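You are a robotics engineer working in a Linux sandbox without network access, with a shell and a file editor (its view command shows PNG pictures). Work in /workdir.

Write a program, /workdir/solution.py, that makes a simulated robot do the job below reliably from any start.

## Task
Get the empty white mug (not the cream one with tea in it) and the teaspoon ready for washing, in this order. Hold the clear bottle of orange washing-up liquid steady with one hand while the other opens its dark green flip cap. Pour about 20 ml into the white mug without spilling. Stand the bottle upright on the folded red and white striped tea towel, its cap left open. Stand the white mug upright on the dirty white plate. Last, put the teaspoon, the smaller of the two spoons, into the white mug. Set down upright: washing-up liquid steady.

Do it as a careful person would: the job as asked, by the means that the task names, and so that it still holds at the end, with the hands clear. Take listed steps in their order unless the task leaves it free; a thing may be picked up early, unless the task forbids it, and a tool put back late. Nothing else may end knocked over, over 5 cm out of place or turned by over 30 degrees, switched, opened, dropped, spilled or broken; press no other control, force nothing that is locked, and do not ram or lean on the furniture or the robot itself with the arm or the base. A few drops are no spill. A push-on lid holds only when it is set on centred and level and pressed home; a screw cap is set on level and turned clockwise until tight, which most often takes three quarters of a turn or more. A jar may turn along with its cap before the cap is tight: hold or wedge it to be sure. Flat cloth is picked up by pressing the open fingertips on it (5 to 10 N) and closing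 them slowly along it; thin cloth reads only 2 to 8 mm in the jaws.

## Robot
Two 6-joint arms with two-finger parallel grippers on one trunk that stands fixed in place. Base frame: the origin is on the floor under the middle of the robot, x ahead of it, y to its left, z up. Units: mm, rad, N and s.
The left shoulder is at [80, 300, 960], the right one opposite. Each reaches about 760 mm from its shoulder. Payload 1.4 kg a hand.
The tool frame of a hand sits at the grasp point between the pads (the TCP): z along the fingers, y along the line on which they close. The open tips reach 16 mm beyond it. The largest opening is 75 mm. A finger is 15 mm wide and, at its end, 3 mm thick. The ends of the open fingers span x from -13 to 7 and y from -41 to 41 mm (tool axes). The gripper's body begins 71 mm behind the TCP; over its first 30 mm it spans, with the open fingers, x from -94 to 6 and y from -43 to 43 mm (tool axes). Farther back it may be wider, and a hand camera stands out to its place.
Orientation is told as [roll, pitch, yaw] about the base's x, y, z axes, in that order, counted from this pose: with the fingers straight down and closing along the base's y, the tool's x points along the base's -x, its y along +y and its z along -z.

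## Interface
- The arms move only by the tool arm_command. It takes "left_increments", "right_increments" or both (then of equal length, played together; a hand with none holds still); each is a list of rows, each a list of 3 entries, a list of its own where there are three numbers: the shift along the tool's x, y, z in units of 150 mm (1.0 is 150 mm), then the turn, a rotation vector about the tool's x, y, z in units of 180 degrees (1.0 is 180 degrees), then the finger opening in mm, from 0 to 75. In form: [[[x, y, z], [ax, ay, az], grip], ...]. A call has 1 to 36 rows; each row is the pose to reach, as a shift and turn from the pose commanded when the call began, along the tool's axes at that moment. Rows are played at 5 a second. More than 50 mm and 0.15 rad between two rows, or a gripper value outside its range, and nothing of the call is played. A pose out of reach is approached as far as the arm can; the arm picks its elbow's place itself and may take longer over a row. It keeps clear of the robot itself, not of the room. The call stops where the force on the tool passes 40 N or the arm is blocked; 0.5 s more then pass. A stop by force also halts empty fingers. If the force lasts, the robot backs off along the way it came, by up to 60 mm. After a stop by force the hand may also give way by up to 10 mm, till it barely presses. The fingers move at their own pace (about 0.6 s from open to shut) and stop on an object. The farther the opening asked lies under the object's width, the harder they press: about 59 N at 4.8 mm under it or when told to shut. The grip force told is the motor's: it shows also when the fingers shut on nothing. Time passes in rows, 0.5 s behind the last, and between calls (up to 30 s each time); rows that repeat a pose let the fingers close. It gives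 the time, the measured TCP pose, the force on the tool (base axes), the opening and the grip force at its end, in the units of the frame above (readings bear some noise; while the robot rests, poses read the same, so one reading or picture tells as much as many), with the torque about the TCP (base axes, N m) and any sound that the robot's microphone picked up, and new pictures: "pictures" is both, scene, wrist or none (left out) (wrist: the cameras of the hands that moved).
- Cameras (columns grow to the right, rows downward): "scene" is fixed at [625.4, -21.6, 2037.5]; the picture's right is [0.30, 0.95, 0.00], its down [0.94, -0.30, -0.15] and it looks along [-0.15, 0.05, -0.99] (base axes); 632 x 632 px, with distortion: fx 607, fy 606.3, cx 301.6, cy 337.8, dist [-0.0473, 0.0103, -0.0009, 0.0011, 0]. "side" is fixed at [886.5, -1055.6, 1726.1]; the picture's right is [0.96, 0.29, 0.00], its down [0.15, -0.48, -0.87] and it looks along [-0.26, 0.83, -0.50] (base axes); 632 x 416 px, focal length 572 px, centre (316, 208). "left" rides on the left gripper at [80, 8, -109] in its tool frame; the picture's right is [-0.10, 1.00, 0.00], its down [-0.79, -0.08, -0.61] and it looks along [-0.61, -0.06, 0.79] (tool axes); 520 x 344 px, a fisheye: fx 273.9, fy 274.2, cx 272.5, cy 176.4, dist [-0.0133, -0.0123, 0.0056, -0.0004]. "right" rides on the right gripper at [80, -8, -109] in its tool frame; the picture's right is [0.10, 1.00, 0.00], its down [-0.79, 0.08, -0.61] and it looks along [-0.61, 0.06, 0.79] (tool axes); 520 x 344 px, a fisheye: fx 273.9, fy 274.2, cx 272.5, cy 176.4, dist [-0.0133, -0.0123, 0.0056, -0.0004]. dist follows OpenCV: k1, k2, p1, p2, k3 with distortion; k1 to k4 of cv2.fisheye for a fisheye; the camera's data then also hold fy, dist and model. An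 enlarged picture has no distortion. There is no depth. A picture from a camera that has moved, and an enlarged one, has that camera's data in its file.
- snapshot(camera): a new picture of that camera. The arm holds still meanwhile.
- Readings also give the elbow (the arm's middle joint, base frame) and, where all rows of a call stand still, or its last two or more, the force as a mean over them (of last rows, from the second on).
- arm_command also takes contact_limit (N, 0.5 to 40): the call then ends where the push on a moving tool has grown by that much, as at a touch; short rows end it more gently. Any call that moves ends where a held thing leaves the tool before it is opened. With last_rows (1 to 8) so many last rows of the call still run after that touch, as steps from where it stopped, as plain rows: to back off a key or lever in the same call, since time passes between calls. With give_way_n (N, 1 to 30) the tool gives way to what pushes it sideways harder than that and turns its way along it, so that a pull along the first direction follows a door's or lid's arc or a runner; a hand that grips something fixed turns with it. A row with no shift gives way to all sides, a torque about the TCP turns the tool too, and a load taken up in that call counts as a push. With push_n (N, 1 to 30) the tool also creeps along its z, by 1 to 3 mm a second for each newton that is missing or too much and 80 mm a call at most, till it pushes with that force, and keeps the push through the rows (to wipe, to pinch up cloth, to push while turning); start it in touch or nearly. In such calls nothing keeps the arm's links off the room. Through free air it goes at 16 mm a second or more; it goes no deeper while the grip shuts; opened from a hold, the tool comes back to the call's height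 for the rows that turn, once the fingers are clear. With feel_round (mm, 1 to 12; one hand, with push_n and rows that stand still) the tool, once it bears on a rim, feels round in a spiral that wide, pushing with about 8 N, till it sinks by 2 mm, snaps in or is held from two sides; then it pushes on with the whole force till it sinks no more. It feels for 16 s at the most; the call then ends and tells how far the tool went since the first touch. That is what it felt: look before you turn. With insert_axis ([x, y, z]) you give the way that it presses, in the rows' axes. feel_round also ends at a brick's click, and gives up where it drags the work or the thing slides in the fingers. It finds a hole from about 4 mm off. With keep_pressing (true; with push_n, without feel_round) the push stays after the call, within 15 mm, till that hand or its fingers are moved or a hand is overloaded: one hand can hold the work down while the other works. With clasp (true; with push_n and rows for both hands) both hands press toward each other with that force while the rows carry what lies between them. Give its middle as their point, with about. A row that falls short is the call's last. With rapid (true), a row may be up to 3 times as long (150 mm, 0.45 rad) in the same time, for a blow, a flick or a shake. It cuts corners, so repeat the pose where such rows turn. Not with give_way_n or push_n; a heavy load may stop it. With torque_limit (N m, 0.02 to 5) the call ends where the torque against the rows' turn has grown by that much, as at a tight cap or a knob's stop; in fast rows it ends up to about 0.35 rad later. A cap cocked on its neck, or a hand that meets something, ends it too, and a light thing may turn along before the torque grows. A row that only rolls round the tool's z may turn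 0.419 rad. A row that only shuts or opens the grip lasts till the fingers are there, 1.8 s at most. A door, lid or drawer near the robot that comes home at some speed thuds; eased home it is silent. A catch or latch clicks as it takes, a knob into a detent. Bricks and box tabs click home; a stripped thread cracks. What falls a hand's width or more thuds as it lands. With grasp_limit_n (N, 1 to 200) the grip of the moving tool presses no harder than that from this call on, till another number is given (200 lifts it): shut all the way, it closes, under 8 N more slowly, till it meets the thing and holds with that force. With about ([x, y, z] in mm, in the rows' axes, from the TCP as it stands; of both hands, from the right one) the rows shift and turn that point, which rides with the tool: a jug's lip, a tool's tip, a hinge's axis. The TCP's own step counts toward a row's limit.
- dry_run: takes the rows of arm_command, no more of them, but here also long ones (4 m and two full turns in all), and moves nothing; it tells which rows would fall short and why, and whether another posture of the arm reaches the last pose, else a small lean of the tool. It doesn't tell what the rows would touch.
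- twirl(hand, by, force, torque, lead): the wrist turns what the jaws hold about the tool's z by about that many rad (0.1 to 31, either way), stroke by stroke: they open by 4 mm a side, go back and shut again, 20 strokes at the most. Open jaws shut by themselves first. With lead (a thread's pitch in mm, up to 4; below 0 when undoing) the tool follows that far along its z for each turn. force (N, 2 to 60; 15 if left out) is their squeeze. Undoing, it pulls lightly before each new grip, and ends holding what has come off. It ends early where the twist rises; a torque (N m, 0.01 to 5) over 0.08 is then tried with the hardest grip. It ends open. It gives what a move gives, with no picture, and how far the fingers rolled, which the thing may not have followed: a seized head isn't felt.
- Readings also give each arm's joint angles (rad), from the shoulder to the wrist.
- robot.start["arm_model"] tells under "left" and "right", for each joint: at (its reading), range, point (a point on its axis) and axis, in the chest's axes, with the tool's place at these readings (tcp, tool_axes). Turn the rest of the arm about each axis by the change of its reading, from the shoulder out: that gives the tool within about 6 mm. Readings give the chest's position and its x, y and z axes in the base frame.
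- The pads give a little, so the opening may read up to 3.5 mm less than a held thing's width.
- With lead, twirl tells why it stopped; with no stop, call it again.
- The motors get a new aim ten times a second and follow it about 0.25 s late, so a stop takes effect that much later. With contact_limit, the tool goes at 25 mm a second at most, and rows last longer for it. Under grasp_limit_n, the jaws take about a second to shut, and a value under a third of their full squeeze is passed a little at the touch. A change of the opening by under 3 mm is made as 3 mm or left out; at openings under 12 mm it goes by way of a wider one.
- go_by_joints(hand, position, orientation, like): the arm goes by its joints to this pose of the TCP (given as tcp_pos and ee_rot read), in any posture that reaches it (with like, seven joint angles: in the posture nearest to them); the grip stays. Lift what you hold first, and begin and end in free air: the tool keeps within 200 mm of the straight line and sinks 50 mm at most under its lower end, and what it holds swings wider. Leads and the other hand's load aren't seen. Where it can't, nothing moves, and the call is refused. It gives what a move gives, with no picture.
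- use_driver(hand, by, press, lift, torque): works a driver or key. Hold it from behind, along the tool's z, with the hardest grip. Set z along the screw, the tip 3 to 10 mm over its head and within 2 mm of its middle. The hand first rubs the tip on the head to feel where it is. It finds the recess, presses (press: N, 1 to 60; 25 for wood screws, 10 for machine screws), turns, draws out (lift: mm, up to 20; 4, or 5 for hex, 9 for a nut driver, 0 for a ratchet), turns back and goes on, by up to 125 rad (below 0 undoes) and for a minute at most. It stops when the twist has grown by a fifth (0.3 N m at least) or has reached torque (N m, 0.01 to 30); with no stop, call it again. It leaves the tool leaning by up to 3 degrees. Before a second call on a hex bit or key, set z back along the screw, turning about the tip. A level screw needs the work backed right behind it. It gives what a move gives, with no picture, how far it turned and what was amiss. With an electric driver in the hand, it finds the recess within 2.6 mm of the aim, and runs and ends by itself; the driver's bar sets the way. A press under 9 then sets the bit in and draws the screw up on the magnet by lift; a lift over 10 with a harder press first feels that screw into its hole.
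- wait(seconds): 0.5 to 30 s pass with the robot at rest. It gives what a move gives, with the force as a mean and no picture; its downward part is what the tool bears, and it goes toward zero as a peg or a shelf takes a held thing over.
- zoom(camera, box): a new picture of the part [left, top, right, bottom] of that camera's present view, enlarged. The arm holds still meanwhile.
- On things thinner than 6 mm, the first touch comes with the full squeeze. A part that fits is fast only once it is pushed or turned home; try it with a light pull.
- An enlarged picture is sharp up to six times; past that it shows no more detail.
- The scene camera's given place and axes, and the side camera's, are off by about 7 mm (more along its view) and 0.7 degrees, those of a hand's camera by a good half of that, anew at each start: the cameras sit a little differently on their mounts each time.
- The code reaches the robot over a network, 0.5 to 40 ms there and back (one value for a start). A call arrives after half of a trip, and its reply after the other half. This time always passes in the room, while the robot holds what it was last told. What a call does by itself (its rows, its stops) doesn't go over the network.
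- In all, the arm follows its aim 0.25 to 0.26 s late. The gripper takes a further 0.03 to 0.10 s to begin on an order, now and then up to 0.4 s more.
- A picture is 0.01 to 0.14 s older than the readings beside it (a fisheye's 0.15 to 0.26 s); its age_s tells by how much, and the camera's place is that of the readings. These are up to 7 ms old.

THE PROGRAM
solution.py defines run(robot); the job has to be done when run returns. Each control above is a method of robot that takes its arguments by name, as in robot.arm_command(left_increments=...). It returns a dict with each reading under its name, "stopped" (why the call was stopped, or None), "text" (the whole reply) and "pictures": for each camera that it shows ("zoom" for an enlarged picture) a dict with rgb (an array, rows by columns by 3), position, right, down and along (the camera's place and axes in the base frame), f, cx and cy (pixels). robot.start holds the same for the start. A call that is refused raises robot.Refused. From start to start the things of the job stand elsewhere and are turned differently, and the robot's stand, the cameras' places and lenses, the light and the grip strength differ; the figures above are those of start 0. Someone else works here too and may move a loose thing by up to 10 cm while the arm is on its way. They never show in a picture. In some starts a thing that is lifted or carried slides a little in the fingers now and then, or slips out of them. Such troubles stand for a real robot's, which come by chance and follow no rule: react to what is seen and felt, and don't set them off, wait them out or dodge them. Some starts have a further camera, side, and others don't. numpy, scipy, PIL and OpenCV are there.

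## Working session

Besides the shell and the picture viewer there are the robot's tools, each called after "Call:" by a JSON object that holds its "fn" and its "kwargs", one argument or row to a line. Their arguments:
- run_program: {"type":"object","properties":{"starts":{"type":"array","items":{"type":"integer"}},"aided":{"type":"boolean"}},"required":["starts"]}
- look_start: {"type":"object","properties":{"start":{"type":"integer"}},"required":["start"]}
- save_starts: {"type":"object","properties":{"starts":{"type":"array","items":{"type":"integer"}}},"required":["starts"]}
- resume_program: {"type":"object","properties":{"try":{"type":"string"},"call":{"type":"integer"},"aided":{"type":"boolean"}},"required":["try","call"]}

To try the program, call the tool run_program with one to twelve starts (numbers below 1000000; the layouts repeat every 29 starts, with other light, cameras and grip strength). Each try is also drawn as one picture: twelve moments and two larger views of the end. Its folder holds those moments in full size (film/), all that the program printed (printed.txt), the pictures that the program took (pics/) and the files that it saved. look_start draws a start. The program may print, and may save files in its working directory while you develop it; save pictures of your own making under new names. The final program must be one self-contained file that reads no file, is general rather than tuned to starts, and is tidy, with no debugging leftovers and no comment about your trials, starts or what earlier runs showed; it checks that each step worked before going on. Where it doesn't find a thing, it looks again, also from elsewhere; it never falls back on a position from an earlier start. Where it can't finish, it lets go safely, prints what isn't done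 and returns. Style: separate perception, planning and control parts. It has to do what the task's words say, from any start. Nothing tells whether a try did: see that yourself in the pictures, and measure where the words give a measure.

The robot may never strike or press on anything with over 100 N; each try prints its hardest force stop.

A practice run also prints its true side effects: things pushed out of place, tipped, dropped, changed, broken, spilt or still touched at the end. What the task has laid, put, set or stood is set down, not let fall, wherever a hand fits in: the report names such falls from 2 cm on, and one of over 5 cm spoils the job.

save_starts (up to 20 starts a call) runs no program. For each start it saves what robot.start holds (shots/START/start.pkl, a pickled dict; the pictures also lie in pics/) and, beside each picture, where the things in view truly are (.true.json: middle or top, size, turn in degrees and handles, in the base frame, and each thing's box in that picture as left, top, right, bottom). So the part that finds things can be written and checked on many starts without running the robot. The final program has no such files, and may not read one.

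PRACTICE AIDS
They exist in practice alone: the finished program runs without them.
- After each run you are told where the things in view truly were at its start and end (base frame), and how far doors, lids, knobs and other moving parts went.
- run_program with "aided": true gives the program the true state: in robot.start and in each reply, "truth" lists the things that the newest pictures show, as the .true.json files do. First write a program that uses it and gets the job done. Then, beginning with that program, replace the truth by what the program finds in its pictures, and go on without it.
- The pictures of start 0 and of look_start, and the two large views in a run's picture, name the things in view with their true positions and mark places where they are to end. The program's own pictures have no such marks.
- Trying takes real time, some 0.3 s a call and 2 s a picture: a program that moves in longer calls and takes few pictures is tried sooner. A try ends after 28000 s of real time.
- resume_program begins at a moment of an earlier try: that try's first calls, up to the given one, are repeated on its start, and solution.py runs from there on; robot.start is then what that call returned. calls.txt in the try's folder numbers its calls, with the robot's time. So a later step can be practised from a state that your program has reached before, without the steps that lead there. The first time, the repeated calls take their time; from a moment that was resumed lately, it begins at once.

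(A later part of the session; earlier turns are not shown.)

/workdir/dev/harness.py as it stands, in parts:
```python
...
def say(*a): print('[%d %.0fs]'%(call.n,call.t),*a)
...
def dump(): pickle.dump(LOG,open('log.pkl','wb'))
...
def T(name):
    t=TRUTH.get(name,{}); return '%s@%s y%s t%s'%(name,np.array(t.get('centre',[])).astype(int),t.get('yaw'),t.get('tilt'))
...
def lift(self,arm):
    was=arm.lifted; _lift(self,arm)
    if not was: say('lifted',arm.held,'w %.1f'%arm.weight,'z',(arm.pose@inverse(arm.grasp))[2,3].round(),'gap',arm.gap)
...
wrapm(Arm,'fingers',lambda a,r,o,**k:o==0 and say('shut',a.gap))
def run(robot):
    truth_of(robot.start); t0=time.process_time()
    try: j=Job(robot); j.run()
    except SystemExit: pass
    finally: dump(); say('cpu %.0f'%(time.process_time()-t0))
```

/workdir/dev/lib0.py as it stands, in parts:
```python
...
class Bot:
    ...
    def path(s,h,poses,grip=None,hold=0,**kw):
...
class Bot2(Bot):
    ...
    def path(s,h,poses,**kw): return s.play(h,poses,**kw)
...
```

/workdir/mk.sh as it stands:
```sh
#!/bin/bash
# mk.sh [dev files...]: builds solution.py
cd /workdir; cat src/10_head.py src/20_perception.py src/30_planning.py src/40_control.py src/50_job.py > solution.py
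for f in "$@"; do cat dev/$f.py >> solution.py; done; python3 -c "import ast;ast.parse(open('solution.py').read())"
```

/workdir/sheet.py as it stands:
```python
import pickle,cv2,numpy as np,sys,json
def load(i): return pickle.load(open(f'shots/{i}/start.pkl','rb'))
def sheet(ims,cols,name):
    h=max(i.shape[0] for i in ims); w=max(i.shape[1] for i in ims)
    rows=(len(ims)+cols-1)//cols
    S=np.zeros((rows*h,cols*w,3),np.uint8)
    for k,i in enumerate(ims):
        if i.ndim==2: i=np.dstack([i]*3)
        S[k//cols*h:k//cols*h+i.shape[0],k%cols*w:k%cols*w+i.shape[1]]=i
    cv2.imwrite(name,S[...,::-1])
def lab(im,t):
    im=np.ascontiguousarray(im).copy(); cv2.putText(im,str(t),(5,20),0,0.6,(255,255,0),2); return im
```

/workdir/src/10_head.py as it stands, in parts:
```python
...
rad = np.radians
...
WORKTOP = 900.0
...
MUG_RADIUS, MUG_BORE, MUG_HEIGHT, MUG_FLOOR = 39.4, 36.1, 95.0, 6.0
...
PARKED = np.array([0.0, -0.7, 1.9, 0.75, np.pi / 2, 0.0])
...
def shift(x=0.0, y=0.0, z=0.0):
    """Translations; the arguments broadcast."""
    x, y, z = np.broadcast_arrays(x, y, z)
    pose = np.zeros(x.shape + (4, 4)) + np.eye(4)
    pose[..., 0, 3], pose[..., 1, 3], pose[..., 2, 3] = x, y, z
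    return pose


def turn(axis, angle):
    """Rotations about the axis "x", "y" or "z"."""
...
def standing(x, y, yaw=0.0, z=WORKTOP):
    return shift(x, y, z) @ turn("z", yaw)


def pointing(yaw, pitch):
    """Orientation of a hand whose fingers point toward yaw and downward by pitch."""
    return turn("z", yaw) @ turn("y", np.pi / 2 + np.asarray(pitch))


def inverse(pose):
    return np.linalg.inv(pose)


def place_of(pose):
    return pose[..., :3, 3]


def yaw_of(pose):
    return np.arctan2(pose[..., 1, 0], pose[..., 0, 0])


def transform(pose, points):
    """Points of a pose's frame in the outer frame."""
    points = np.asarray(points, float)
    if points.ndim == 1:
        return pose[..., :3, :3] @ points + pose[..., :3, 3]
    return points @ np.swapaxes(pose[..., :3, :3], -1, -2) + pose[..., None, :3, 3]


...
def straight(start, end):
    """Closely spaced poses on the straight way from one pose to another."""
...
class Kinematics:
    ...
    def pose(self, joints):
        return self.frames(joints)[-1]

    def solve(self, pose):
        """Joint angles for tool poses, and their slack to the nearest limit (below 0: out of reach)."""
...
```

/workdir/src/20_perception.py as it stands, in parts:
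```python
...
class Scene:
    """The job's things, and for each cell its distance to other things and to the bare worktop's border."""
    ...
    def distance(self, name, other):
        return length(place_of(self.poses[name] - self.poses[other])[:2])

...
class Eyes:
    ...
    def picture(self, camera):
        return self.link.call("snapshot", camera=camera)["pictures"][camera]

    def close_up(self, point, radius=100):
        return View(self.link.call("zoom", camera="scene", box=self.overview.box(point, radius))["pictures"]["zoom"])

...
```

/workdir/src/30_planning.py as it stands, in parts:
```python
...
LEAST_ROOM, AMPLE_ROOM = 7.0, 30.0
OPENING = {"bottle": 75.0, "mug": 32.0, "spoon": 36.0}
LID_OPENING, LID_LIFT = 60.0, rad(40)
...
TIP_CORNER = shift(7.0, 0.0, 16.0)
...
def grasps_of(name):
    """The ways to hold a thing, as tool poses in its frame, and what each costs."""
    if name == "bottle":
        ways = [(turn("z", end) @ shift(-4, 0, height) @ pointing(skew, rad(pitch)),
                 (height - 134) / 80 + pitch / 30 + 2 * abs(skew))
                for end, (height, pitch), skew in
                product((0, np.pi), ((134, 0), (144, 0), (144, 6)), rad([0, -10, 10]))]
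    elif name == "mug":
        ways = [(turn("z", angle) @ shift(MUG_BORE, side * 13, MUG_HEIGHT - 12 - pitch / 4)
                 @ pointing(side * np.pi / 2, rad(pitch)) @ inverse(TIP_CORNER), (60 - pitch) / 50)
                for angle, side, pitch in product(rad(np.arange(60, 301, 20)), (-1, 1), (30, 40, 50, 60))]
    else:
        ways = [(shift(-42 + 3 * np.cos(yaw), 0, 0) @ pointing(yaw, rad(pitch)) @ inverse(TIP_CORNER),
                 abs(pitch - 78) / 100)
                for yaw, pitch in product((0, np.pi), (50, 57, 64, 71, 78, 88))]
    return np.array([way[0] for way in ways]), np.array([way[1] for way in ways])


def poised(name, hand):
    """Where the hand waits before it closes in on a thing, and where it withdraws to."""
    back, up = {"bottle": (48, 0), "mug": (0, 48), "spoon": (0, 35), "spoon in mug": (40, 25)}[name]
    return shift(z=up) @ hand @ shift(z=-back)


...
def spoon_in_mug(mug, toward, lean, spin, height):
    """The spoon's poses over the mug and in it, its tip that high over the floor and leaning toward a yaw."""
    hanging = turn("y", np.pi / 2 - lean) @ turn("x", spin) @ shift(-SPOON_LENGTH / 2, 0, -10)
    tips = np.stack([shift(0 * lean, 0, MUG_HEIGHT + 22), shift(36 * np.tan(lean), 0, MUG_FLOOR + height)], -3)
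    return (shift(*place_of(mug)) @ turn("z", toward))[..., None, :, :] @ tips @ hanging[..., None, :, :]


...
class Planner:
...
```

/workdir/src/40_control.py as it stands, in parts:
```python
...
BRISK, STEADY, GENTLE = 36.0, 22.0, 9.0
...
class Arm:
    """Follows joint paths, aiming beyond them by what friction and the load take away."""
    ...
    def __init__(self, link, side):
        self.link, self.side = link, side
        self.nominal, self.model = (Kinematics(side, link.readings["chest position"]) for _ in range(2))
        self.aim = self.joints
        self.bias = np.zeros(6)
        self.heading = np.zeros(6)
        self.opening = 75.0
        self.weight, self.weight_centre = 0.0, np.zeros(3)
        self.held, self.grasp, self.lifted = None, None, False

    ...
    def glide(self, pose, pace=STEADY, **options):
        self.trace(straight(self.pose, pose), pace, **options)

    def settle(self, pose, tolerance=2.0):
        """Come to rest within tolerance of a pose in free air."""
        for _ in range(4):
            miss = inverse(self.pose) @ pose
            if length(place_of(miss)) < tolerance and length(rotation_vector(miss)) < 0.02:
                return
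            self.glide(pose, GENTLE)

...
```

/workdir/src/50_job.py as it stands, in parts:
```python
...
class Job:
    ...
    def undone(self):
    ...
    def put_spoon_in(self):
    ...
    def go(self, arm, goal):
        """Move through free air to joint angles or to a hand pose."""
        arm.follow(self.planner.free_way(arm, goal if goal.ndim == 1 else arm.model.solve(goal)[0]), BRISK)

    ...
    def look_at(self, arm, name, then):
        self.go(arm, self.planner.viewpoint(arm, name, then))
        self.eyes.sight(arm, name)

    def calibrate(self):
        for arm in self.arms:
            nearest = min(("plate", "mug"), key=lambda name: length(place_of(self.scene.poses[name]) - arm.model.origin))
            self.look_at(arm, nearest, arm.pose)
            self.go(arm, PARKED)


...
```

```bash
cd /workdir; cat dev/t_plan.py; ls /tmp/sc*.pkl; cat dev/show.py; cat dev/layouts.py | head -30; ls shots
```

```text
import sys,time,os,pickle
for f in ('10_head','20_perception','30_planning'): exec(open(f'src/{f}.py').read())
from dev.looks import look
from types import SimpleNamespace as NS
np.set_printoptions(precision=2,suppress=True,linewidth=200)
def scene_of(i):
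    f=f'/tmp/sc{i}.pkl'
    if not os.path.exists(f):
        d=look(i); v=View(d['scene']); T=d['T']
        w=find_worktop(v); p=find_plate(v)[0]; t=find_towel(v)[0]; b=measure_bottle(View(d["washing-up liquid bottle"]),spot_cap(v)[0],0).pose; m=measure_mug(View(d["mug"]),spot_mug(v,p)[0]).pose
        known=covered(v,transform(p,ring(100,19)))|covered(v,transform(t@turn('z',np.pi/4),ring(116,12,4)))|covered(v,transform(b,np.vstack([bottle_body(),ring(18,222)])))|covered(v,transform(m,np.vstack([ring(40,0),ring(40,95),[[80,0,85],[80,0,20]]])))
        searched=(w>10)&v.shows(grid_points(0))&(cv2.dilate(known,disc(12))==0)
        S=spot_spoons(v,searched); s=measure_spoon(View(d['teaspoon']),S[0][0]).pose
        print('   spoon',int(length(place_of(s)[:2]-T['spoon'][:2])),np.array([x[1] for x in S]))
        searched&=cv2.dilate(covered(v,transform(s,spoon_corners())),disc(14))==0
        c=find_clutter(v,searched)
        off=np.r_[place_of(p)[:2]-T['plate'][:2],0]
        pickle.dump((dict(bottle=b,mug=m,plate=p,towel=t,spoon=s),np.float32(ndimage.distance_transform_edt(~c)*CELL),np.float32(ndimage.distance_transform_edt((w>0)&v.shows(grid_points(0))&~c)*CELL),off),open(f,'wb'))
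    P,c,b,off=pickle.load(open(f,'rb'))
    return NS(poses=P,clutter=c,bare=b,lid_angle=0.),off
def desc(p): return '(%d,%d,%d)'%(*place_of(p)[:2],np.degrees(yaw_of(p)))
def hd(p): return 'y%d p%d'%(np.degrees(np.arctan2(p[1,2],p[0,2])),np.degrees(np.arcsin(-p[2,2])))
def sim(sc,off,ways=True):
    arms=[NS(side=s,model=Kinematics(s,[0,0,960]),held=None,grasp=None,joints=PARKED,gap=75.) for s in ('left','right')]
    for a in arms: a.model.offset=off
    P=Planner(sc,arms); log=[]
    def go(a,q):
        if ways: P.free_way(a,q)
        a.joints=q
    def carry(a,name,goal):
        if ways:
            if name=='spoon': a.joints=a.model.solve(shift(z=LIFT)@sc.poses[name]@a.grasp)[0]; P.free_way(a,a.model.solve(goal@a.grasp)[0])
            else: P.carrying_way(a,shift(z=max(0,WORKTOP+LIFT-sc.poses[name][2,3]))@sc.poses[name],goal)
        a.joints=a.model.solve(goal@a.grasp)[0]
    def release(a,name):
        a.joints=a.model.solve(poised(name,sc.poses[name]@a.grasp))[0]; a.held=None; a.gap=OPENING[name]; go(a,PARKED)
    def hold(name,task,**kw):
        for k in range(3):
            a,g,spot=P.next_hold(name,task,**kw)
            if not a.held:
                h=sc.poses[name]@g; a.gap=OPENING[name]
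                go(a,P.viewpoint(a,transform(sc.poses[name],(0,0,dict(bottle=204,mug=95,spoon=5)[name])),h)); go(a,a.model.solve(poised(name,h))[0])
                a.held,a.grasp=name,g; a.gap=dict(bottle=45,mug=6,spoon=8)[name]; a.joints=a.model.solve(h)[0]; log.append(f'{a.side[0].upper()}:{name[0]} {hd(h)}')
            if spot is None: return a
            carry(a,name,shift(z=LIFT)@spot); sc.poses[name]=spot; log.append('VIA'+desc(spot)); release(a,name)
        raise Trouble('loop')
    try:
        st=P.stations(); a=hold('bottle',lambda a,g:P.opening(a,g,st),bonus=lambda a,g:0.8*bool(P.pour(a,g))); c=P.opening(a,a.grasp,st); s,yaw=c.plan
        if not np.allclose(s,sc.poses['bottle']): carry(a,'bottle',shift(z=LIFT)@s); sc.poses['bottle']=s; a.joints=a.model.solve(s@a.grasp)[0]
        log.append('open%s a%d %.1f|'%(desc(s),np.degrees(wrap(2*yaw)/2),c.merit))
        o=P.other(a); M=lid_moves(s,yaw); o.gap=60; go(o,P.viewpoint(o,transform(s,(0,0,204)),M[1])); go(o,o.model.solve(M[0])[0]); sc.lid_angle=2.5; o.joints=o.model.solve(M[-1])[0]; go(o,PARKED)
        tw=lambda a,g:P.stand(a,g,'bottle','towel')
        a=hold('bottle',P.pour,bonus=lambda a,g:0.8*bool(tw(a,g))); c=P.pour(a,a.grasp); b=pouring(c.plan,np.zeros(1))[0]; carry(a,'bottle',b); sc.poses['bottle']=b; log.append('pour %s %.1f|'%(hd(b@a.grasp),c.merit))
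        a=hold('bottle',tw); c=tw(a,a.grasp); carry(a,'bottle',shift(z=LIFT-8)@c.plan); sc.poses['bottle']=c.plan; log.append('towel -%d %.1f|'%(length(place_of(c.plan)[:2]-place_of(sc.poses['towel'])[:2]),c.merit)); release(a,'bottle')
        tw=lambda a,g:P.stand(a,g,'mug','plate')
        a=hold('mug',tw); c=tw(a,a.grasp); carry(a,'mug',shift(z=LIFT+5)@c.plan); sc.poses['mug']=c.plan; log.append('plate %.1f|'%c.merit); release(a,'mug')
        a=hold('spoon',P.insert); c=P.insert(a,a.grasp); h=spoon_in_mug(sc.poses['mug'],a.grasp,*c.plan); carry(a,'spoon',shift(z=115)@h@inverse(a.grasp)); log.append('in %s h%d %.1f'%(hd(h),c.plan[2],c.merit))
    except Trouble as t: log.append('FAIL '+str(t))
    return ' '.join(log)
if __name__=='__main__':
  for i in map(int,sys.argv[1:]):
    sc,off=scene_of(i); t0=time.time(); r=sim(sc,off); print(i,r,'%.0fs'%(time.time()-t0),flush=True)
/tmp/sc0.pkl
/tmp/sc1.pkl
/tmp/sc10.pkl
/tmp/sc11.pkl
/tmp/sc12.pkl
/tmp/sc13.pkl
/tmp/sc14.pkl
/tmp/sc15.pkl
/tmp/sc16.pkl
/tmp/sc17.pkl
/tmp/sc18.pkl
/tmp/sc19.pkl
/tmp/sc2.pkl
/tmp/sc3.pkl
/tmp/sc4.pkl
/tmp/sc5.pkl
/tmp/sc6.pkl
/tmp/sc7.pkl
/tmp/sc8.pkl
/tmp/sc9.pkl
import sys,glob
for f in ('10_head','20_perception'): exec(open(f'src/{f}.py').read())
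from sheet import *
def logs(pats):
    out=[]
    for p in pats:
        for f in sorted(glob.glob(f'runs/{p}*/log.pkl')):
            out+=[dict(L,run=f.split('/')[1].replace('_start','/')) for L in pickle.load(open(f,'rb'))]
    return out
def draw(L,found=None,outline=None,text=None,size=316,rad_=None):
    v=View(L['picture'],L['camera']); o=L['outline']; c=transform(L['pose'],o.mean((0,1))); h=rad_ or min(v.size[1]/2,max(30*v.scale(c),0.8*np.ptp(v.project(transform(L['pose'],o[:,0])),axis=0).max()))
    u=v.project(c); k=size/(2*h); M=np.array([[k,0,size/2-k*u[0]],[0,k,size/2-k*u[1]]]); im=cv2.warpAffine(L['picture']['rgb'],M,(size,size),flags=cv2.INTER_CUBIC); im=np.uint8(255*(im/255.)**.7)
    for P,oo,col in ((L['pose'],o,(255,0,255)),(L['found'] if found is None else found,o if outline is None else outline,(0,255,0))):
        for p in v.project(transform(P,oo[::2,0])): cv2.circle(im,tuple(np.int32(M@[*p,1]+.5)),1,col,-1)
    return lab(im,text or '%s c%d %.2f'%(L['run'],L['call'],L['score']))
if __name__=='__main__':
    Ls=[L for L in logs(sys.argv[2:]) if sys.argv[1] in ('all',L['name'])]
    sheet([draw(L) for L in Ls[:20]],5,'view/a.png')
import json,glob,numpy as np
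def layout(i):
    T={}
    for f in sorted(glob.glob(f'/workdir/shots/{i}/pics/*.true.json')):
        d=json.load(open(f)); d=d if isinstance(d,list) else d.get('things',d)
        for t in d:
            k=t['name']
            if k=='mug':
                k='mug' if abs(t['size'][2]-95)<2 and abs(t['size'][1]-78)<2 and 'mug' not in T else 'mug%d'%t['size'][2]
            T.setdefault(k,t)
    return T
if __name__=='__main__':
  for i in range(20):
    T=layout(i); s=f'{i:2d} '
    for k in ('washing-up liquid bottle','mug','folded tea towel','side plate','teaspoon'):
        s+= '%s(%4d,%4d,%4d) '%(k[:3],*T[k]['centre'][:2],T[k]['yaw']) if k in T else k[:3]+'(    ?         ) '
    print(s, T['cutlery drawer']['centre'][:2] if 'cutlery drawer' in T else '')
  print({k:(v['centre'],v.get('size')) for k,v in layout(0).items()})
0
1
10
11
12
13
14
15
16
17
18
19
2
3
4
5
6
7
8
9
```

View /workdir/runs/027_start14/pics/171_right.png

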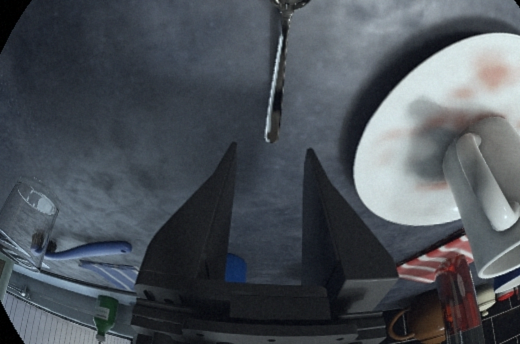

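```bash
cd /workdir; cat > dev/t_plan.py <<'EOF'
import sys,time,os,pickle,glob
for f in ('10_head','20_perception','30_planning','40_control','50_job'): exec(open(f'src/{f}.py').read())
from types import SimpleNamespace as NS
np.set_printoptions(precision=2,suppress=True,linewidth=200)
def scene_of(i):
    P,c,b,off=pickle.load(open(f'scenes/sc{i}.pkl','rb'))
    return Scene(dict(P),0.,c,b),off
def desc(p): return '(%d,%d,%d)'%(*place_of(p)[:2],np.degrees(yaw_of(p)))
def hd(p): return 'y%d p%d r%d'%(np.degrees(np.arctan2(p[1,2],p[0,2])),np.degrees(np.arcsin(-p[2,2])),np.degrees(np.arctan2(p[2,1],-p[2,0])))
class FakeArm(Arm):
    joints=PARKED; gap=75.
    def __init__(self,side,off):
        Arm.__init__(self,NS(readings={'chest position':[0,0,960]}),side); self.model.offset=off; self.width=None
    def follow(self,path,pace=STEADY,weight=None,**k): self.joints=path[-1]
    def beat(self,poses): self.joints=self.model.solve(poses[-1])[0]
    def fingers(self,o,**k): self.opening=o; self.gap=o if o>0 else self.width
    def touch_down(self,pose,*a,**k): self.glide(pose)
class FakeEyes:
    def __init__(self,sc): self.scene=sc; self.calibration=NS(loosen=lambda *a:0,reset=lambda *a:0)
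    def sight(self,arm,part,*a,**k): arm.width=dict(bottle=45,cap=28,mug=6,spoon=8,plate=0)[part]
    def __getattr__(self,n): return lambda *a,**k:True
class Sim(Job):
    def __init__(self,sc,off):
        self.link=NS(call=lambda *a,**k:0)
        self.arms=[FakeArm(s,off) for s in ('left','right')]; self.eyes=FakeEyes(sc); self.scene=sc; self.planner=Planner(sc,self.arms); self.poured=self.spoon_in=False; self.log=[]
    def grip(self,arm,name,grasp):
        Job.grip(self,arm,name,grasp); self.log.append(f'{arm.side[0].upper()}:{name[0]} {hd(arm.pose)}')
    def set_down(self,arm,spot):
        Job.set_down(self,arm,spot); n=arm.held; s={'bottle':'towel','mug':'plate'}.get(n)
        self.log.append('ON-%d|'%self.scene.distance(n,s) if s and self.scene.distance(n,s)<60 else 'at'+desc(spot))
    def hold(self,name,task,then=None):
        arm,plan=Job.hold(self,name,task,then); m=task(arm,arm.grasp).merit
        if name=='spoon': self.log.append('IN lean%d h%d %s'%(np.degrees(plan[1]),plan[3],hd(spoon_in_mug(self.scene.poses['mug'],*plan)[1]@arm.grasp)))
        self.log.append('[%.1f]'%m); return arm,plan
def sim(sc,off,only=None):
    j=Sim(sc,off)
    try:
        if only in('spoon',):
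            sc.poses['mug']=standing(*place_of(sc.poses['plate'])[:2],yaw_of(sc.poses['mug']),WORKTOP+6); sc.poses['bottle']=standing(*place_of(sc.poses['towel'])[:2],0,WORKTOP+16); j.put_spoon_in()
        else:
            j.calibrate()
            while j.undone(): j.undone()[0][1]()
    except Trouble as t: j.log.append('FAIL '+str(t))
    return ' '.join(j.log)
if __name__=='__main__':
  only=os.environ.get('ONLY')
  for i in map(int,sys.argv[1:]):
    sc,off=scene_of(i); t0=time.time(); d=desc(sc.poses['spoon'])+desc(sc.poses['plate']) if only else ''; r=sim(sc,off,only); print(i,d,r,'%.0fs'%(time.time()-t0),flush=True)
EOF
mkdir -p scenes; cp /tmp/sc*.pkl scenes/; export PYTHONPATH=$PYTHONPATH:.; export OMP_NUM_THREADS=1 OPENBLAS_NUM_THREADS=1
(ONLY=spoon python3 dev/t_plan.py 0 1 2 3 4 5 6 7 8 9 > /tmp/a.txt 2>&1 &  ONLY=spoon python3 dev/t_plan.py 10 11 12 13 14 15 16 17 18 19 > /tmp/b.txt 2>&1; wait); cat /tmp/a.txt /tmp/b.txt
```

```text
0 (468,-280,-167)(530,-81,0) R:s y12 p77 r0 IN lean20 h12 y0 p7 r0 [2.2] 0s
1 (593,-313,-172)(512,-114,0) R:s y7 p49 r0 at(444,-344,95) R:s y-84 p88 r0 IN lean10 h1 y44 p7 r0 [2.7] 1s
2 (558,-264,156)(536,-64,0) R:s y-23 p57 r0 at(456,-248,111) R:s y-68 p88 r0 IN lean10 h1 y0 p7 r0 [2.7] 1s
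3 (549,-188,-12)(571,-34,0) R:s y-12 p50 r0 IN lean10 h12 y-22 p36 r-167 [1.3] 0s
4 (511,-335,144)(531,-104,0) R:s y-35 p77 r0 IN lean20 h12 y44 p7 r0 [2.2] 0s
5 (561,-386,14)(479,-172,0) R:s y14 p49 r0 IN lean10 h12 y71 p31 r174 [1.9] 0s
6 (499,-380,-158)(474,-176,0) R:s y21 p70 r0 IN lean20 h12 y44 p1 r0 [1.6] 0s
7 (512,-279,-2)(539,-22,0) R:s y-2 p50 r0 IN lean10 h12 y81 p39 r167 [1.5] 1s
8 (488,-281,22)(435,-62,0) R:s y22 p50 r0 IN lean10 h12 y-22 p36 r-167 [1.9] 1s
9 (510,-266,149)(592,-86,0) R:s y-30 p71 r0 IN lean20 h12 y0 p1 r0 [1.6] 0s
10 (515,-309,160)(499,-119,0) R:s y-19 p71 r0 IN lean20 h12 y44 p1 r0 [1.6] 0s
11 (628,-351,-157)(571,-173,0) FAIL no hand can take the spoon where it is 0s
12 (622,-340,166)(582,-176,0) R:s y-13 p49 r0 at(494,-344,108) R:s y-71 p77 r0 IN lean20 h12 y0 p7 r0 [2.2] 1s
13 (540,-389,86)(539,-119,0) FAIL no hand can take the spoon where it is 0s
14 (466,-358,172)(530,-211,0) R:s y-7 p77 r0 IN lean20 h12 y44 p7 r0 [2.2] 0s
15 (556,-366,149)(525,-81,0) R:s y-30 p57 r0 at(446,-272,118) R:s y-61 p87 r0 IN lean10 h1 y44 p7 r0 [2.7] 1s
16 (600,-338,68)(529,-118,0) FAIL no hand can take the spoon where it is 0s
17 (585,-467,99)(494,-193,0) FAIL no hand can take the spoon where it is 0s
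18 (117,-643,-54)(267,-577,0) R:s y-54 p49 r0 IN lean0 h12 y-104 p40 r-180 [2.0] 0s
19 (538,-392,-83)(487,-138,0) FAIL no hand can take the spoon where it is 0s
```

```bash
cd /workdir; python3 - <<'EOF'
import re
p='src/30_planning.py'; s=open(p).read()
old=s[s.index("        ways = [(shift(-42 + 3"):s.index("    return np.array([way[0] for way in ways])")]
new='''        ways = [(shift(along + 3 * np.cos(yaw)) @ turn("x", rad(lean)) @ pointing(yaw, rad(pitch)) @ inverse(TIP_CORNER),
                 abs(pitch - 80) / 100 + (lean / 25) ** 2)
                for along, yaw, pitch, lean in
                product((-36, 5), (0, np.pi), (45, 55, 64, 72, 80, 88), (0, -12, 12, -22, 22, -32, 32))]
'''
s=s.replace(old,new).replace('"spoon": 36.0}','"spoon": 30.0}')
open(p,'w').write(s)
EOF
export PYTHONPATH=$PYTHONPATH:.; export OMP_NUM_THREADS=1 OPENBLAS_NUM_THREADS=1
sed -i "s/self.log.append(f'{arm.side\[0\].upper()}:{name\[0\]} {hd(arm.pose)}')/self.log.append(f'{arm.side[0].upper()}:{name[0]} {hd(arm.pose)}'+(' x%d s%d'%(transform(grasp@TIP_CORNER,[0,0,0])[0],np.degrees(np.arcsin(grasp[2,1]))) if name=='spoon' else ''))/" dev/t_plan.py
(ONLY=spoon python3 dev/t_plan.py 0 1 2 3 4 5 6 7 8 9 > /tmp/a.txt 2>&1 &  ONLY=spoon python3 dev/t_plan.py 10 11 12 13 14 15 16 17 18 19 > /tmp/b.txt 2>&1; wait); cat /tmp/a.txt /tmp/b.txt
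```

```text
0 (468,-280,-167)(530,-81,0) R:s y12 p79 r0 x-39 s0 IN lean10 h12 y0 p0 r0 [2.0] 1s
1 (593,-313,-172)(512,-114,0) R:s y7 p63 r0 x2 s0 at(476,-324,114) R:s y14 p77 r80 x-39 s12 IN lean10 h12 y-3 p7 r0 [2.5] 7s
2 (558,-264,156)(536,-64,0) R:s y25 p61 r52 x-39 s22 IN lean20 h12 y-7 p1 r-2 [1.5] 1s
3 (549,-188,-12)(571,-34,0) R:s y-28 p53 r-20 x-33 s-12 IN lean10 h12 y-26 p32 r-168 [1.2] 0s
4 (511,-335,144)(531,-104,0) R:s y14 p74 r50 x-39 s12 IN lean10 h12 y42 p0 r0 [2.0] 1s
5 (561,-386,14)(479,-172,0) R:s y14 p54 r0 x-33 s0 IN lean10 h12 y-39 p41 r-170 [1.6] 1s
6 (499,-380,-158)(474,-176,0) R:s y-28 p74 r-50 x-39 s-12 IN lean10 h12 y47 p0 r0 [2.0] 1s
7 (512,-279,-2)(539,-22,0) R:s y-2 p54 r0 x-33 s0 IN lean10 h12 y-23 p31 r-168 [1.3] 1s
8 (488,-281,22)(435,-62,0) R:s y22 p55 r0 x-33 s0 IN lean0 h12 y90 p35 r180 [1.6] 1s
9 (510,-266,149)(592,-86,0) R:s y19 p74 r50 x-39 s12 IN lean10 h12 y42 p0 r0 [2.0] 1s
10 (515,-309,160)(499,-119,0) R:s y-19 p72 r0 x-39 s0 IN lean20 h12 y44 p2 r0 [1.5] 1s
11 (628,-351,-157)(571,-173,0) R:s y6 p53 r-20 x2 s-12 at(518,-406,-113) R:s y-14 p77 r-80 x-39 s-12 IN lean10 h12 y3 p7 r0 [2.5] 7s
12 (622,-340,166)(582,-176,0) R:s y-13 p54 r0 x2 s0 at(494,-344,108) R:s y9 p77 r80 x-39 s12 IN lean10 h12 y-3 p7 r0 [2.5] 8s
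13 (540,-389,86)(539,-119,0) R:s y-13 p77 r80 x-39 s12 IN lean10 h12 y-3 p7 r0 [2.5] 1s
14 (466,-358,172)(530,-211,0) R:s y-7 p80 r0 x-39 s0 IN lean10 h12 y44 p0 r0 [2.0] 1s
15 (556,-366,149)(525,-81,0) R:s y-30 p63 r0 x2 s0 at(462,-328,115) R:s y16 p77 r80 x-39 s12 IN lean10 h12 y-3 p7 r0 [2.5] 7s
16 (600,-338,68)(529,-118,0) R:s y-31 p77 r80 x-39 s12 IN lean10 h12 y-3 p7 r0 [2.5] 1s
17 (585,-467,99)(494,-193,0) R:s y-16 p65 r66 x-39 s22 IN lean10 h12 y6 p0 r1 [2.0] 0s
18 (117,-643,-54)(267,-577,0) R:s y-54 p55 r0 x-33 s0 IN lean0 h12 y0 p35 r180 [1.7] 1s
19 (538,-392,-83)(487,-138,0) R:s y16 p77 r-80 x-39 s-12 IN lean10 h12 y3 p7 r0 [2.5] 1s
```

```bash
cd /workdir; python3 - <<'EOF'
p='src/30_planning.py'; s=open(p).read()
s=s.replace("shift(MUG_BORE, side * 13, MUG_HEIGHT - 12 - pitch / 4)","shift(MUG_BORE + 1, side * (62 - pitch) / 3, MUG_HEIGHT - 12 - pitch / 4)")
open(p,'w').write(s)
p='dev/harness.py'; s=open(p).read()
s=s.replace("LOUD=1","LOUD=0")
s=s.replace("def run(robot):","""_sv=Job.survey
def sv(self,*a,**k):
    r=_sv(self,*a,**k)
    if not hasattr(self,'dumped') and 'plate' in TRUTH:
        self.dumped=1; sc=self.scene; pickle.dump((dict(sc.poses),sc.clutter,sc.bare,np.r_[place_of(sc.poses['plate'])[:2]-TRUTH['plate']['centre'][:2],0]),open('scene.pkl','wb'))
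    return r
Job.survey=sv
def run(robot):""")
open(p,'w').write(s)
EOF
cat > dev/s1.py <<'EOF'
_und=Job.undone
Job.undone=lambda self:[s for s in _und(self) if 'plate' in s[0] or 'spoon' in s[0]]
_grip=Job.grip
def grip(self,arm,name,grasp):
    if name!='spoon': return _grip(self,arm,name,grasp)
    def hand(): return self.scene.poses[name] @ grasp
    arm.fingers(OPENING[name]); self.look_at(arm, name, hand()); self.go(arm, poised(name, hand())); self.eyes.sight(arm, name); arm.settle(poised(name, hand()))
    say('spoon grasp x%d s%d'%(transform(grasp@TIP_CORNER,[0,0,0])[0],np.degrees(np.arcsin(grasp[2,1]))),hd(hand()))
    h=hand(); a=arm.model.solve(straight(arm.pose,shift(z=8)@h))[0]; arm.follow(a,GENTLE)
    for dz in (2,-4,-10,-16,-22):
        arm.follow(arm.model.solve(np.array([shift(z=dz+6)@h,shift(z=dz)@h]))[0],GENTLE,free=False)
        say(dz,place_of(arm.pose@TIP_CORNER-h@TIP_CORNER),np.array(self.link.readings[arm.side+'_force']))
    arm.fingers(0); say('after',place_of(arm.pose@TIP_CORNER-h@TIP_CORNER),np.array(self.link.readings[arm.side+'_force']))
    self.eyes.picture(arm.side)
    arm.held, arm.grasp, arm.lifted = name, grasp, False
Job.grip=grip
def inhand(self,arm,what):
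    self.eyes.picture(arm.side); v=self.eyes.close_up(place_of(arm.pose),140); P=arm.pose@inverse(arm.grasp); o=arm.model.offset
    say(what,'gap',arm.gap,'model',place_of(P@shift(z=7))-o,'yaw %d tilt %d'%(np.degrees(yaw_of(P)),np.degrees(np.arccos(P[2,2]))),T('spoon'))
def put(self):
    arm, way = self.hold("spoon", self.planner.insert)
    over, inside = spoon_in_mug(self.scene.poses["mug"], *way) @ arm.grasp
    self.lift(arm); inhand(self,arm,'lifted')
    self.go(arm, over); arm.settle(over); inhand(self,arm,'over')
    arm.glide(inside, GENTLE, free=False); inhand(self,arm,'inside')
    arm.fingers(OPENING["spoon"]); arm.held = None
    arm.glide(poised("spoon in mug", inside)); self.go(arm, PARKED); self.spoon_in = True
    self.eyes.close_up(transform(self.scene.poses['mug'],[0,0,90])); say(T('spoon'),T('mug'))
Job.put_spoon_in=put
EOF
./mk.sh harness s1
```

```text
(no output)
```

Call:
{"fn": "run_program", "kwargs": {
  "starts": [14,5,13,17],
  "aided": true
}}

```text
start 14: the program ran to its end; ended at 217 s after 146 calls; force stops 0; side effects: none; picture: runs/028_start14/film.png
truly, at the start (base frame, mm): washing-up liquid bottle middle [520.0, -44.0, 1007.0], turned -134.0 degrees; flip lid middle [519.0, -43.0, 1118.0], turned to -0.0 degrees (shut 0.0, open 150.0); mug middle [485.0, 294.0, 947.0], turned -163.0 degrees; folded tea towel middle [777.0, -106.0, 908.0], turned -33.0 degrees; side plate middle [530.0, -220.0, 910.0], turned -90.0 degrees; teaspoon middle [467.0, -366.0, 907.0], turned 173.0 degrees; cutlery drawer middle [609.0, 50.0, 754.0], slid to 0.0 (shut 0.0, open 400.0); food cupboard door middle [424.0, -451.0, 503.0], turned to 0.0 degrees (shut 0.0, open 100.0)
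truly, at the end (base frame, mm): washing-up liquid bottle middle [520.0, -44.0, 1007.0], turned -134.0 degrees; flip lid middle [519.0, -43.0, 1118.0], turned to -0.0 degrees (shut 0.0, open 150.0); mug middle [537.0, -202.0, 954.0], turned 62.0 degrees; folded tea towel middle [777.0, -106.0, 908.0], turned -33.0 degrees; side plate middle [530.0, -220.0, 910.0], turned -90.0 degrees; teaspoon middle [548.0, -218.0, 976.0], turned 179.0 degrees
truly, parts that move: flip lid turns from 0 (shut) to 150 (open) degrees: -0 at the start, -0 to -0 on the way, -0 at the end; cutlery drawer slides from 0 (shut) to 400 (open) mm: 0 at the start, 0 to 0 on the way, 0 at the end; food cupboard door turns from 0 (shut) to 100 (open) degrees: 0 at the start, 0 to 0 on the way, 0 at the end; utensil drawer slides from 0 (shut) to 400 (open) mm: 0 at the start, 0 to 0 on the way, 0 at the end; kettle switch turns from 0 (shut) to 14 (open) degrees: 0 at the start, 0 to 0 on the way, 0 at the end
1 49s] note mug (502,305,900,-162) 0.90  mug@[485 294 947] y-163.0 t0
[32 49s] note spoon (466,-358,899,172) 0.65  spoon@[ 467 -366  907] y173.0 t0
[40 68s] TROUBLE there is no place to take the mug anew
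Looking again, as there is no place to take the mug anew.
[42 68s] note bottle (520,-37,900,-133) 0.72 lid 0 bottle@[ 520  -44 1007] y-134.0 t0
[43 68s] note mug (502,305,900,-162) 0.90  mug@[485 294 947] y-163.0 t0
[44 68s] note spoon (466,-358,899,172) 0.64  spoon@[ 467 -366  907] y173.0 t0
[52 87s] TROUBLE there is no place to take the mug anew
Looking again, as there is no place to take the mug anew.
[54 87s] note bottle (520,-37,900,-133) 0.71 lid 0 bottle@[ 520  -44 1007] y-134.0 t0
[55 87s] note mug (502,305,900,-162) 0.90  mug@[485 294 947] y-163.0 t0
[56 87s] note spoon (466,-358,899,172) 0.64  spoon@[ 467 -366  907] y173.0 t0
[77 122s] shut 6.5
[77 122s] gripped left mug y28 p50 gap 6.5 miss [ 0.2  1.9 -0.5]
[79 125s] lifted mug w 2.1 z 935.0 gap 5.9
[82 134s] set mug (460,24,900,86) miss [-0.3 -0.9  4.7]
[87 142s] note bottle (520,-37,900,-133) 0.73 lid 0 bottle@[ 520  -44 1007] y-134.0 t0
[89 142s] note mug (456,17,899,89) 0.86  mug@[456  28 947] y88.0 t0
[90 142s] note spoon (466,-358,899,172) 0.65  spoon@[ 467 -366  907] y173.0 t0
[105 164s] shut 6.2
[105 164s] gripped right mug y58 p59 gap 6.2 miss [-1.8 -0.9 -0.4]
[107 167s] lifted mug w 2.0 z 936.0 gap 6.2
[110 174s] set mug (530,-211,906,59) miss [ 1.7  0.3 -1. ]
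[115 181s] note bottle (520,-37,900,-133) 0.72 lid 0 bottle@[ 520  -44 1007] y-134.0 t0
[116 181s] note mug (529,-210,906,62) 0.85  mug@[ 537 -202  954] y62.0 t0
[117 181s] note spoon (466,-358,899,172) 0.65  spoon@[ 467 -366  907] y173.0 t0
[125 195s] spoon grasp x-39 s0 y-6 p80
[127 198s] 2 [-0.  -0.1 -1. ] [ 6.8 -1.2  0.2]
[128 199s] -4 [ 0.6  1.8 -2.8] [ 0.2 -0.1  0.2]
[129 200s] -10 [-0.5 -0.1 -3.7] [ 5.6 -0.9  5.2]
[130 201s] -16 [-0.3 -0.  -4.2] [-1.6  0.5  7.5]
[131 202s] -22 [-0.1 -0.1 -4.1] [ 5.4 -0.8 10.9]
[132 203s] shut 7.4
[132 203s] after [ 0.4 -0.2 -3.6] [ 1.6 -0.3  8.6]
[134 205s] lifted spoon w 0.0 z 932.0 gap 7.4
[136 205s] lifted gap 7.4 model [ 471.2 -364.9  939.3] yaw 173 tilt 0 spoon@[ 466 -366  943] y172.0 t2
[139 209s] over gap 7.4 model [ 549.1 -215.6 1091.1] yaw 179 tilt 79 spoon@[ 538 -216 1097] y177.0 t78
[142 212s] inside gap 7.4 model [ 542.5 -215.6  990.4] yaw -178 tilt 79 spoon@[ 533 -218  997] y178.0 t78
[146 217s] spoon@[ 548 -218  976] y179.0 t65 mug@[ 537 -202  954] y62.0 t0
[146 217s] cpu 60

start 5: the program ran to its end; ended at 117 s after 84 calls; force stops 0; side effects: none; picture: runs/028_start5/film.png
truly, at the start (base frame, mm): washing-up liquid bottle middle [555.0, 126.0, 1007.0], turned 39.0 degrees; flip lid middle [556.0, 125.0, 1118.0], turned to -0.0 degrees (shut 0.0, open 150.0); mug middle [548.0, 338.0, 947.0], turned 152.0 degrees; folded tea towel middle [738.0, 23.0, 908.0], turned 120.0 degrees; side plate middle [485.0, -186.0, 910.0], turned 89.0 degrees; teaspoon middle [564.0, -403.0, 907.0], turned 14.0 degrees; cutlery drawer middle [609.0, 150.0, 754.0], slid to 0.0 (shut 0.0, open 400.0); tumbler middle [600.0, -570.0, 946.0], turned -90.0 degrees; food cupboard door middle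 [424.0, -351.0, 503.0], turned to 0.0 degrees (shut 0.0, open 100.0); utensil drawer middle [608.0, 150.0, 600.0], slid to 0.0 (shut 0.0, open 400.0); mug middle [740.0, -370.0, 947.0], turned -125.0 degrees
truly, at the end (base frame, mm): washing-up liquid bottle middle [555.0, 126.0, 1007.0], turned 39.0 degrees; flip lid middle [556.0, 125.0, 1118.0], turned to -0.0 degrees (shut 0.0, open 150.0); mug middle [483.0, -170.0, 954.0], turned 148.0 degrees; folded tea towel middle [738.0, 23.0, 908.0], turned 120.0 degrees; side plate middle [485.0, -186.0, 910.0], turned 89.0 degrees; teaspoon middle [489.0, -202.0, 978.0], turned 58.0 degrees
truly, parts that move: flip lid turns from 0 (shut) to 150 (open) degrees: -0 at the start, -0 to -0 on the way, -0 at the end; cutlery drawer slides from 0 (shut) to 400 (open) mm: 0 at the start, 0 to 0 on the way, 0 at the end; food cupboard door turns from 0 (shut) to 100 (open) degrees: 0 at the start, 0 to 0 on the way, 0 at the end; utensil drawer slides from 0 (shut) to 400 (open) mm: 0 at the start, 0 to 0 on the way, 0 at the end; kettle switch turns from 0 (shut) to 14 (open) degrees: 0 at the start, 0 to 0 on the way, 0 at the end
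[6 9s] note bottle (545,136,900,39) 0.75 lid 0 bottle@[ 555  126 1007] y39.0 t0
[7 9s] note mug (551,340,899,152) 0.89  mug@[548 338 947] y152.0 t0
[8 9s] note spoon (560,-386,900,14) 0.60  spoon@[ 564 -403  907] y14.0 t0
[33 46s] shut 8.6
[33 46s] gripped left mug y-37 p29 gap 8.6 miss [ 0.3 -4.9  0.5]
[35 49s] lifted mug w 2.4 z 935.0 gap 8.6
[40 61s] set mug (480,-172,906,156) miss [ 3.1 -4.1  3.3]
[45 69s] note bottle (545,136,900,39) 0.74 lid 0 bottle@[ 555  126 1007] y39.0 t0
[47 69s] note mug (492,-167,905,147) 0.89  mug@[550 346 983] y145.0 t3
[48 69s] note spoon (560,-386,900,14) 0.60  spoon@[ 564 -403  907] y14.0 t0
[58 87s] spoon grasp x-33 s0 y13 p55
[60 89s] 2 [1.  0.4 3. ] [ 0.2 -0.8  2.9]
[61 90s] -4 [ 1.1 -0.5 -0.3] [ 3.  -0.7  4.9]
[62 91s] -10 [ 1.5 -1.   0.1] [ 0.2 -1.1  6.9]
[63 92s] -16 [ 1.7  0.7 -0.7] [-0.1 -1.5  8.1]
[64 94s] -22 [ 2.1  0.6 -0.3] [-1.  -0.7 11.6]
[65 95s] shut 6.7
[65 95s] after [10.3  2.7 -1.5] [-1.3  0.5  6.7]
[68 98s] lifted spoon w 0.0 z 932.0 gap 6.7
[70 98s] lifted gap 6.7 model [ 573.4 -394.   939.1] yaw 14 tilt 0 spoon@[ 563 -402  938] y15.0 t7
[77 106s] over gap 6.7 model [ 498.5 -185.7 1093.8] yaw 44 tilt 90 spoon@[ 488 -187 1095] y23.0 t93
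[80 109s] inside gap 6.7 model [ 502.6 -181.2  994.8] yaw 43 tilt 90 spoon@[ 492 -183  996] y22.0 t93
[84 117s] spoon@[ 489 -202  978] y58.0 t70 mug@[550 346 983] y145.0 t3
[84 117s] cpu 18

start 13: the program ran to its end; ended at 234 s after 131 calls; force stops 0; side effects: none; picture: runs/028_start13/film.png
truly, at the start (base frame, mm): washing-up liquid bottle middle [472.0, 160.0, 1007.0], turned 71.0 degrees; flip lid middle [473.0, 160.0, 1118.0], turned to -0.0 degrees (shut 0.0, open 150.0); mug middle [577.0, 282.0, 947.0], turned -168.0 degrees; folded tea towel middle [745.0, 8.0, 908.0], turned 165.0 degrees; side plate middle [530.0, -120.0, 910.0], turned -90.0 degrees; teaspoon middle [533.0, -391.0, 907.0], turned 87.0 degrees; cutlery drawer middle [609.0, 150.0, 754.0], slid to 0.0 (shut 0.0, open 400.0); food cupboard door middle [424.0, -351.0, 503.0], turned to 0.0 degrees (shut 0.0, open 100.0); tumbler middle [600.0, -570.0, 946.0], turned -90.0 degrees; utensil drawer middle [608.0, 150.0, 600.0], slid to 0.0 (shut 0.0, open 400.0)
truly, at the end (base frame, mm): washing-up liquid bottle middle [472.0, 160.0, 1007.0], turned 71.0 degrees; flip lid middle [473.0, 160.0, 1118.0], turned to -0.0 degrees (shut 0.0, open 150.0); mug middle [534.0, -124.0, 954.0], turned -165.0 degrees; folded tea towel middle [745.0, 8.0, 908.0], turned 165.0 degrees; side plate middle [530.0, -120.0, 910.0], turned -90.0 degrees; teaspoon middle [533.0, -391.0, 907.0], turned 87.0 degrees
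truly, parts that move: flip lid turns from 0 (shut) to 150 (open) degrees: -0 at the start, -0 to -0 on the way, -0 at the end; cutlery drawer slides from 0 (shut) to 400 (open) mm: 0 at the start, 0 to 0 on the way, 0 at the end; food cupboard door turns from 0 (shut) to 100 (open) degrees: 0 at the start, 0 to 0 on the way, 0 at the end; utensil drawer slides from 0 (shut) to 400 (open) mm: 0 at the start, 0 to 0 on the way, 0 at the end; kettle switch turns from 0 (shut) to 14 (open) degrees: 0 at the start, 0 to 0 on the way, 0 at the end
[49 75s] note bottle (483,157,900,69) 0.58 lid 0 bottle@[ 472  160 1007] y71.0 t0
[50 75s] note mug (781,-195,900,-72) 0.92  mug@[579 286 979] y-168.0 t2
[51 75s] note spoon (540,-389,900,86) 0.74  spoon@[ 533 -391  907] y87.0 t0
[59 105s] TROUBLE no hand can take the mug where it is
Looking again, as no hand can take the mug where it is.
[61 105s] note bottle (483,157,900,69) 0.58 lid 0 bottle@[ 472  160 1007] y71.0 t0
[62 105s] note mug (781,-195,900,-72) 0.92  mug@[579 286 979] y-168.0 t2
[63 105s] note spoon (540,-388,900,86) 0.75  spoon@[ 533 -391  907] y87.0 t0
[71 127s] TROUBLE no hand can take the mug where it is
Looking again, as no hand can take the mug where it is.
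[73 127s] note bottle (483,157,900,69) 0.58 lid 0 bottle@[ 472  160 1007] y71.0 t0
[74 127s] note mug (781,-195,900,-72) 0.92  mug@[579 286 979] y-168.0 t2
[75 127s] note spoon (540,-389,900,86) 0.74  spoon@[ 533 -391  907] y87.0 t0
[83 149s] TROUBLE no hand can take the mug where it is
Looking again, as no hand can take the mug where it is.
[85 149s] note bottle (483,157,900,69) 0.58 lid 0 bottle@[ 472  160 1007] y71.0 t0
[86 149s] note mug (781,-195,900,-72) 0.92  mug@[579 286 979] y-168.0 t2
[87 149s] note spoon (540,-388,900,86) 0.75  spoon@[ 533 -391  907] y87.0 t0
[95 170s] TROUBLE no hand can take the mug where it is
Looking again, as no hand can take the mug where it is.
[97 170s] note bottle (483,157,899,69) 0.58 lid 0 bottle@[ 472  160 1007] y71.0 t0
[98 170s] note mug (781,-195,900,-72) 0.92  mug@[579 286 979] y-168.0 t2
[99 170s] note spoon (540,-389,900,86) 0.74  spoon@[ 533 -391  907] y87.0 t0
[107 192s] TROUBLE no hand can take the mug where it is
Looking again, as no hand can take the mug where it is.
[109 192s] note bottle (483,157,899,69) 0.58 lid 0 bottle@[ 472  160 1007] y71.0 t0
[110 192s] note mug (781,-195,900,-72) 0.92  mug@[579 286 979] y-168.0 t2
[111 192s] note spoon (540,-388,900,86) 0.75  spoon@[ 533 -391  907] y87.0 t0
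[119 213s] TROUBLE no hand can take the mug where it is
Looking again, as no hand can take the mug where it is.
[121 213s] note bottle (483,157,899,69) 0.58 lid 0 bottle@[ 472  160 1007] y71.0 t0
[122 213s] note mug (781,-195,900,-72) 0.92  mug@[579 286 979] y-168.0 t2
[123 213s] note spoon (540,-389,900,86) 0.74  spoon@[ 533 -391  907] y87.0 t0
[131 234s] TROUBLE no hand can take the mug where it is
Looking again, as no hand can take the mug where it is.
Not done: stand the mug on the plate; put the teaspoon into the mug
[131 234s] cpu 71

start 17: the program ran to its end; ended at 107 s after 73 calls; force stops 0; side effects: none; picture: runs/028_start17/film.png
truly, at the start (base frame, mm): washing-up liquid bottle middle [486.0, 53.0, 1007.0], turned 41.0 degrees; flip lid middle [487.0, 52.0, 1118.0], turned to -0.0 degrees (shut 0.0, open 150.0); mug middle [497.0, 259.0, 947.0], turned -37.0 degrees; folded tea towel middle [755.0, -103.0, 908.0], turned -38.0 degrees; side plate middle [480.0, -183.0, 910.0], turned 85.0 degrees; teaspoon middle [573.0, -458.0, 907.0], turned 99.0 degrees; cutlery drawer middle [609.0, 50.0, 754.0], slid to 0.0 (shut 0.0, open 400.0); food cupboard door middle [424.0, -451.0, 503.0], turned to 0.0 degrees (shut 0.0, open 100.0)
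truly, at the end (base frame, mm): washing-up liquid bottle middle [486.0, 53.0, 1007.0], turned 41.0 degrees; flip lid middle [487.0, 52.0, 1118.0], turned to -0.0 degrees (shut 0.0, open 150.0); mug middle [507.0, -190.0, 954.0], turned -28.0 degrees; folded tea towel middle [755.0, -103.0, 908.0], turned -38.0 degrees; side plate middle [480.0, -183.0, 910.0], turned 85.0 degrees; teaspoon middle [581.0, -456.0, 907.0], turned 102.0 degrees
truly, parts that move: flip lid turns from 0 (shut) to 150 (open) degrees: -0 at the start, -0 to -0 on the way, -0 at the end; cutlery drawer slides from 0 (shut) to 400 (open) mm: 0 at the start, 0 to 0 on the way, 0 at the end; food cupboard door turns from 0 (shut) to 100 (open) degrees: 0 at the start, 0 to 0 on the way, 0 at the end; kettle switch turns from 0 (shut) to 14 (open) degrees: 0 at the start, 0 to 0 on the way, 0 at the end
[6 9s] note bottle (502,43,899,40) 0.67 lid 0 bottle@[ 486   53 1007] y41.0 t0
[7 9s] note mug (502,255,899,-38) 0.90  mug@[497 259 947] y-37.0 t0
[8 9s] note spoon (585,-467,900,99) 0.72  spoon@[ 573 -458  907] y99.0 t0
[28 42s] shut 8.4
[28 42s] gripped left mug y-28 p29 gap 8.4 miss [-0.5  1.4  0.8]
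[29 44s] lifted mug w 2.6 z 936.0 gap 7.3
[36 58s] set mug (493,-192,906,-40) miss [ 6.7 -8.   7.1]
[41 67s] note bottle (502,43,899,40) 0.67 lid 0 bottle@[ 486   53 1007] y41.0 t0
[43 67s] note mug (505,-190,906,-27) 0.83  mug@[501 263 982] y-35.0 t3
[44 67s] note spoon (585,-467,900,99) 0.71  spoon@[ 573 -458  907] y99.0 t0
[52 84s] spoon grasp x-39 s22 y-17 p65
[54 87s] 2 [0.1 1.9 7.6] [ 6.5 -4.1  4.5]
[55 88s] -4 [0.6 1.7 7.2] [ 6.4 -2.8  5.4]
[56 89s] -10 [-0.1  0.6  6.3] [ 5.6 -3.5 10.9]
[57 90s] -16 [0.2 1.9 6.3] [-0.3 -1.8  9.4]
[58 92s] -22 [0.3 2.1 5.1] [ 1.9 -2.5 11.8]
[59 93s] shut 0.0
[59 93s] after [ 5.2 -2.3 -0.6] [-0.9 -0.9  5.5]
[61 95s] lifted spoon w 0.0 z 933.0 gap 0.0
[63 95s] lifted gap 0.0 model [ 560.2 -461.   940.3] yaw 97 tilt 0 spoon@[ 581 -456  907] y102.0 t18
[66 99s] over gap 0.0 model [ 504.1 -187.5 1086.6] yaw -179 tilt 72 spoon@[ 581 -456  907] y102.0 t18
[69 102s] inside gap 0.0 model [ 489.1 -186.3  988.7] yaw -179 tilt 72 spoon@[ 581 -456  907] y102.0 t18
[73 107s] spoon@[ 581 -456  907] y102.0 t18 mug@[501 263 982] y-35.0 t3
[73 107s] cpu 20
```

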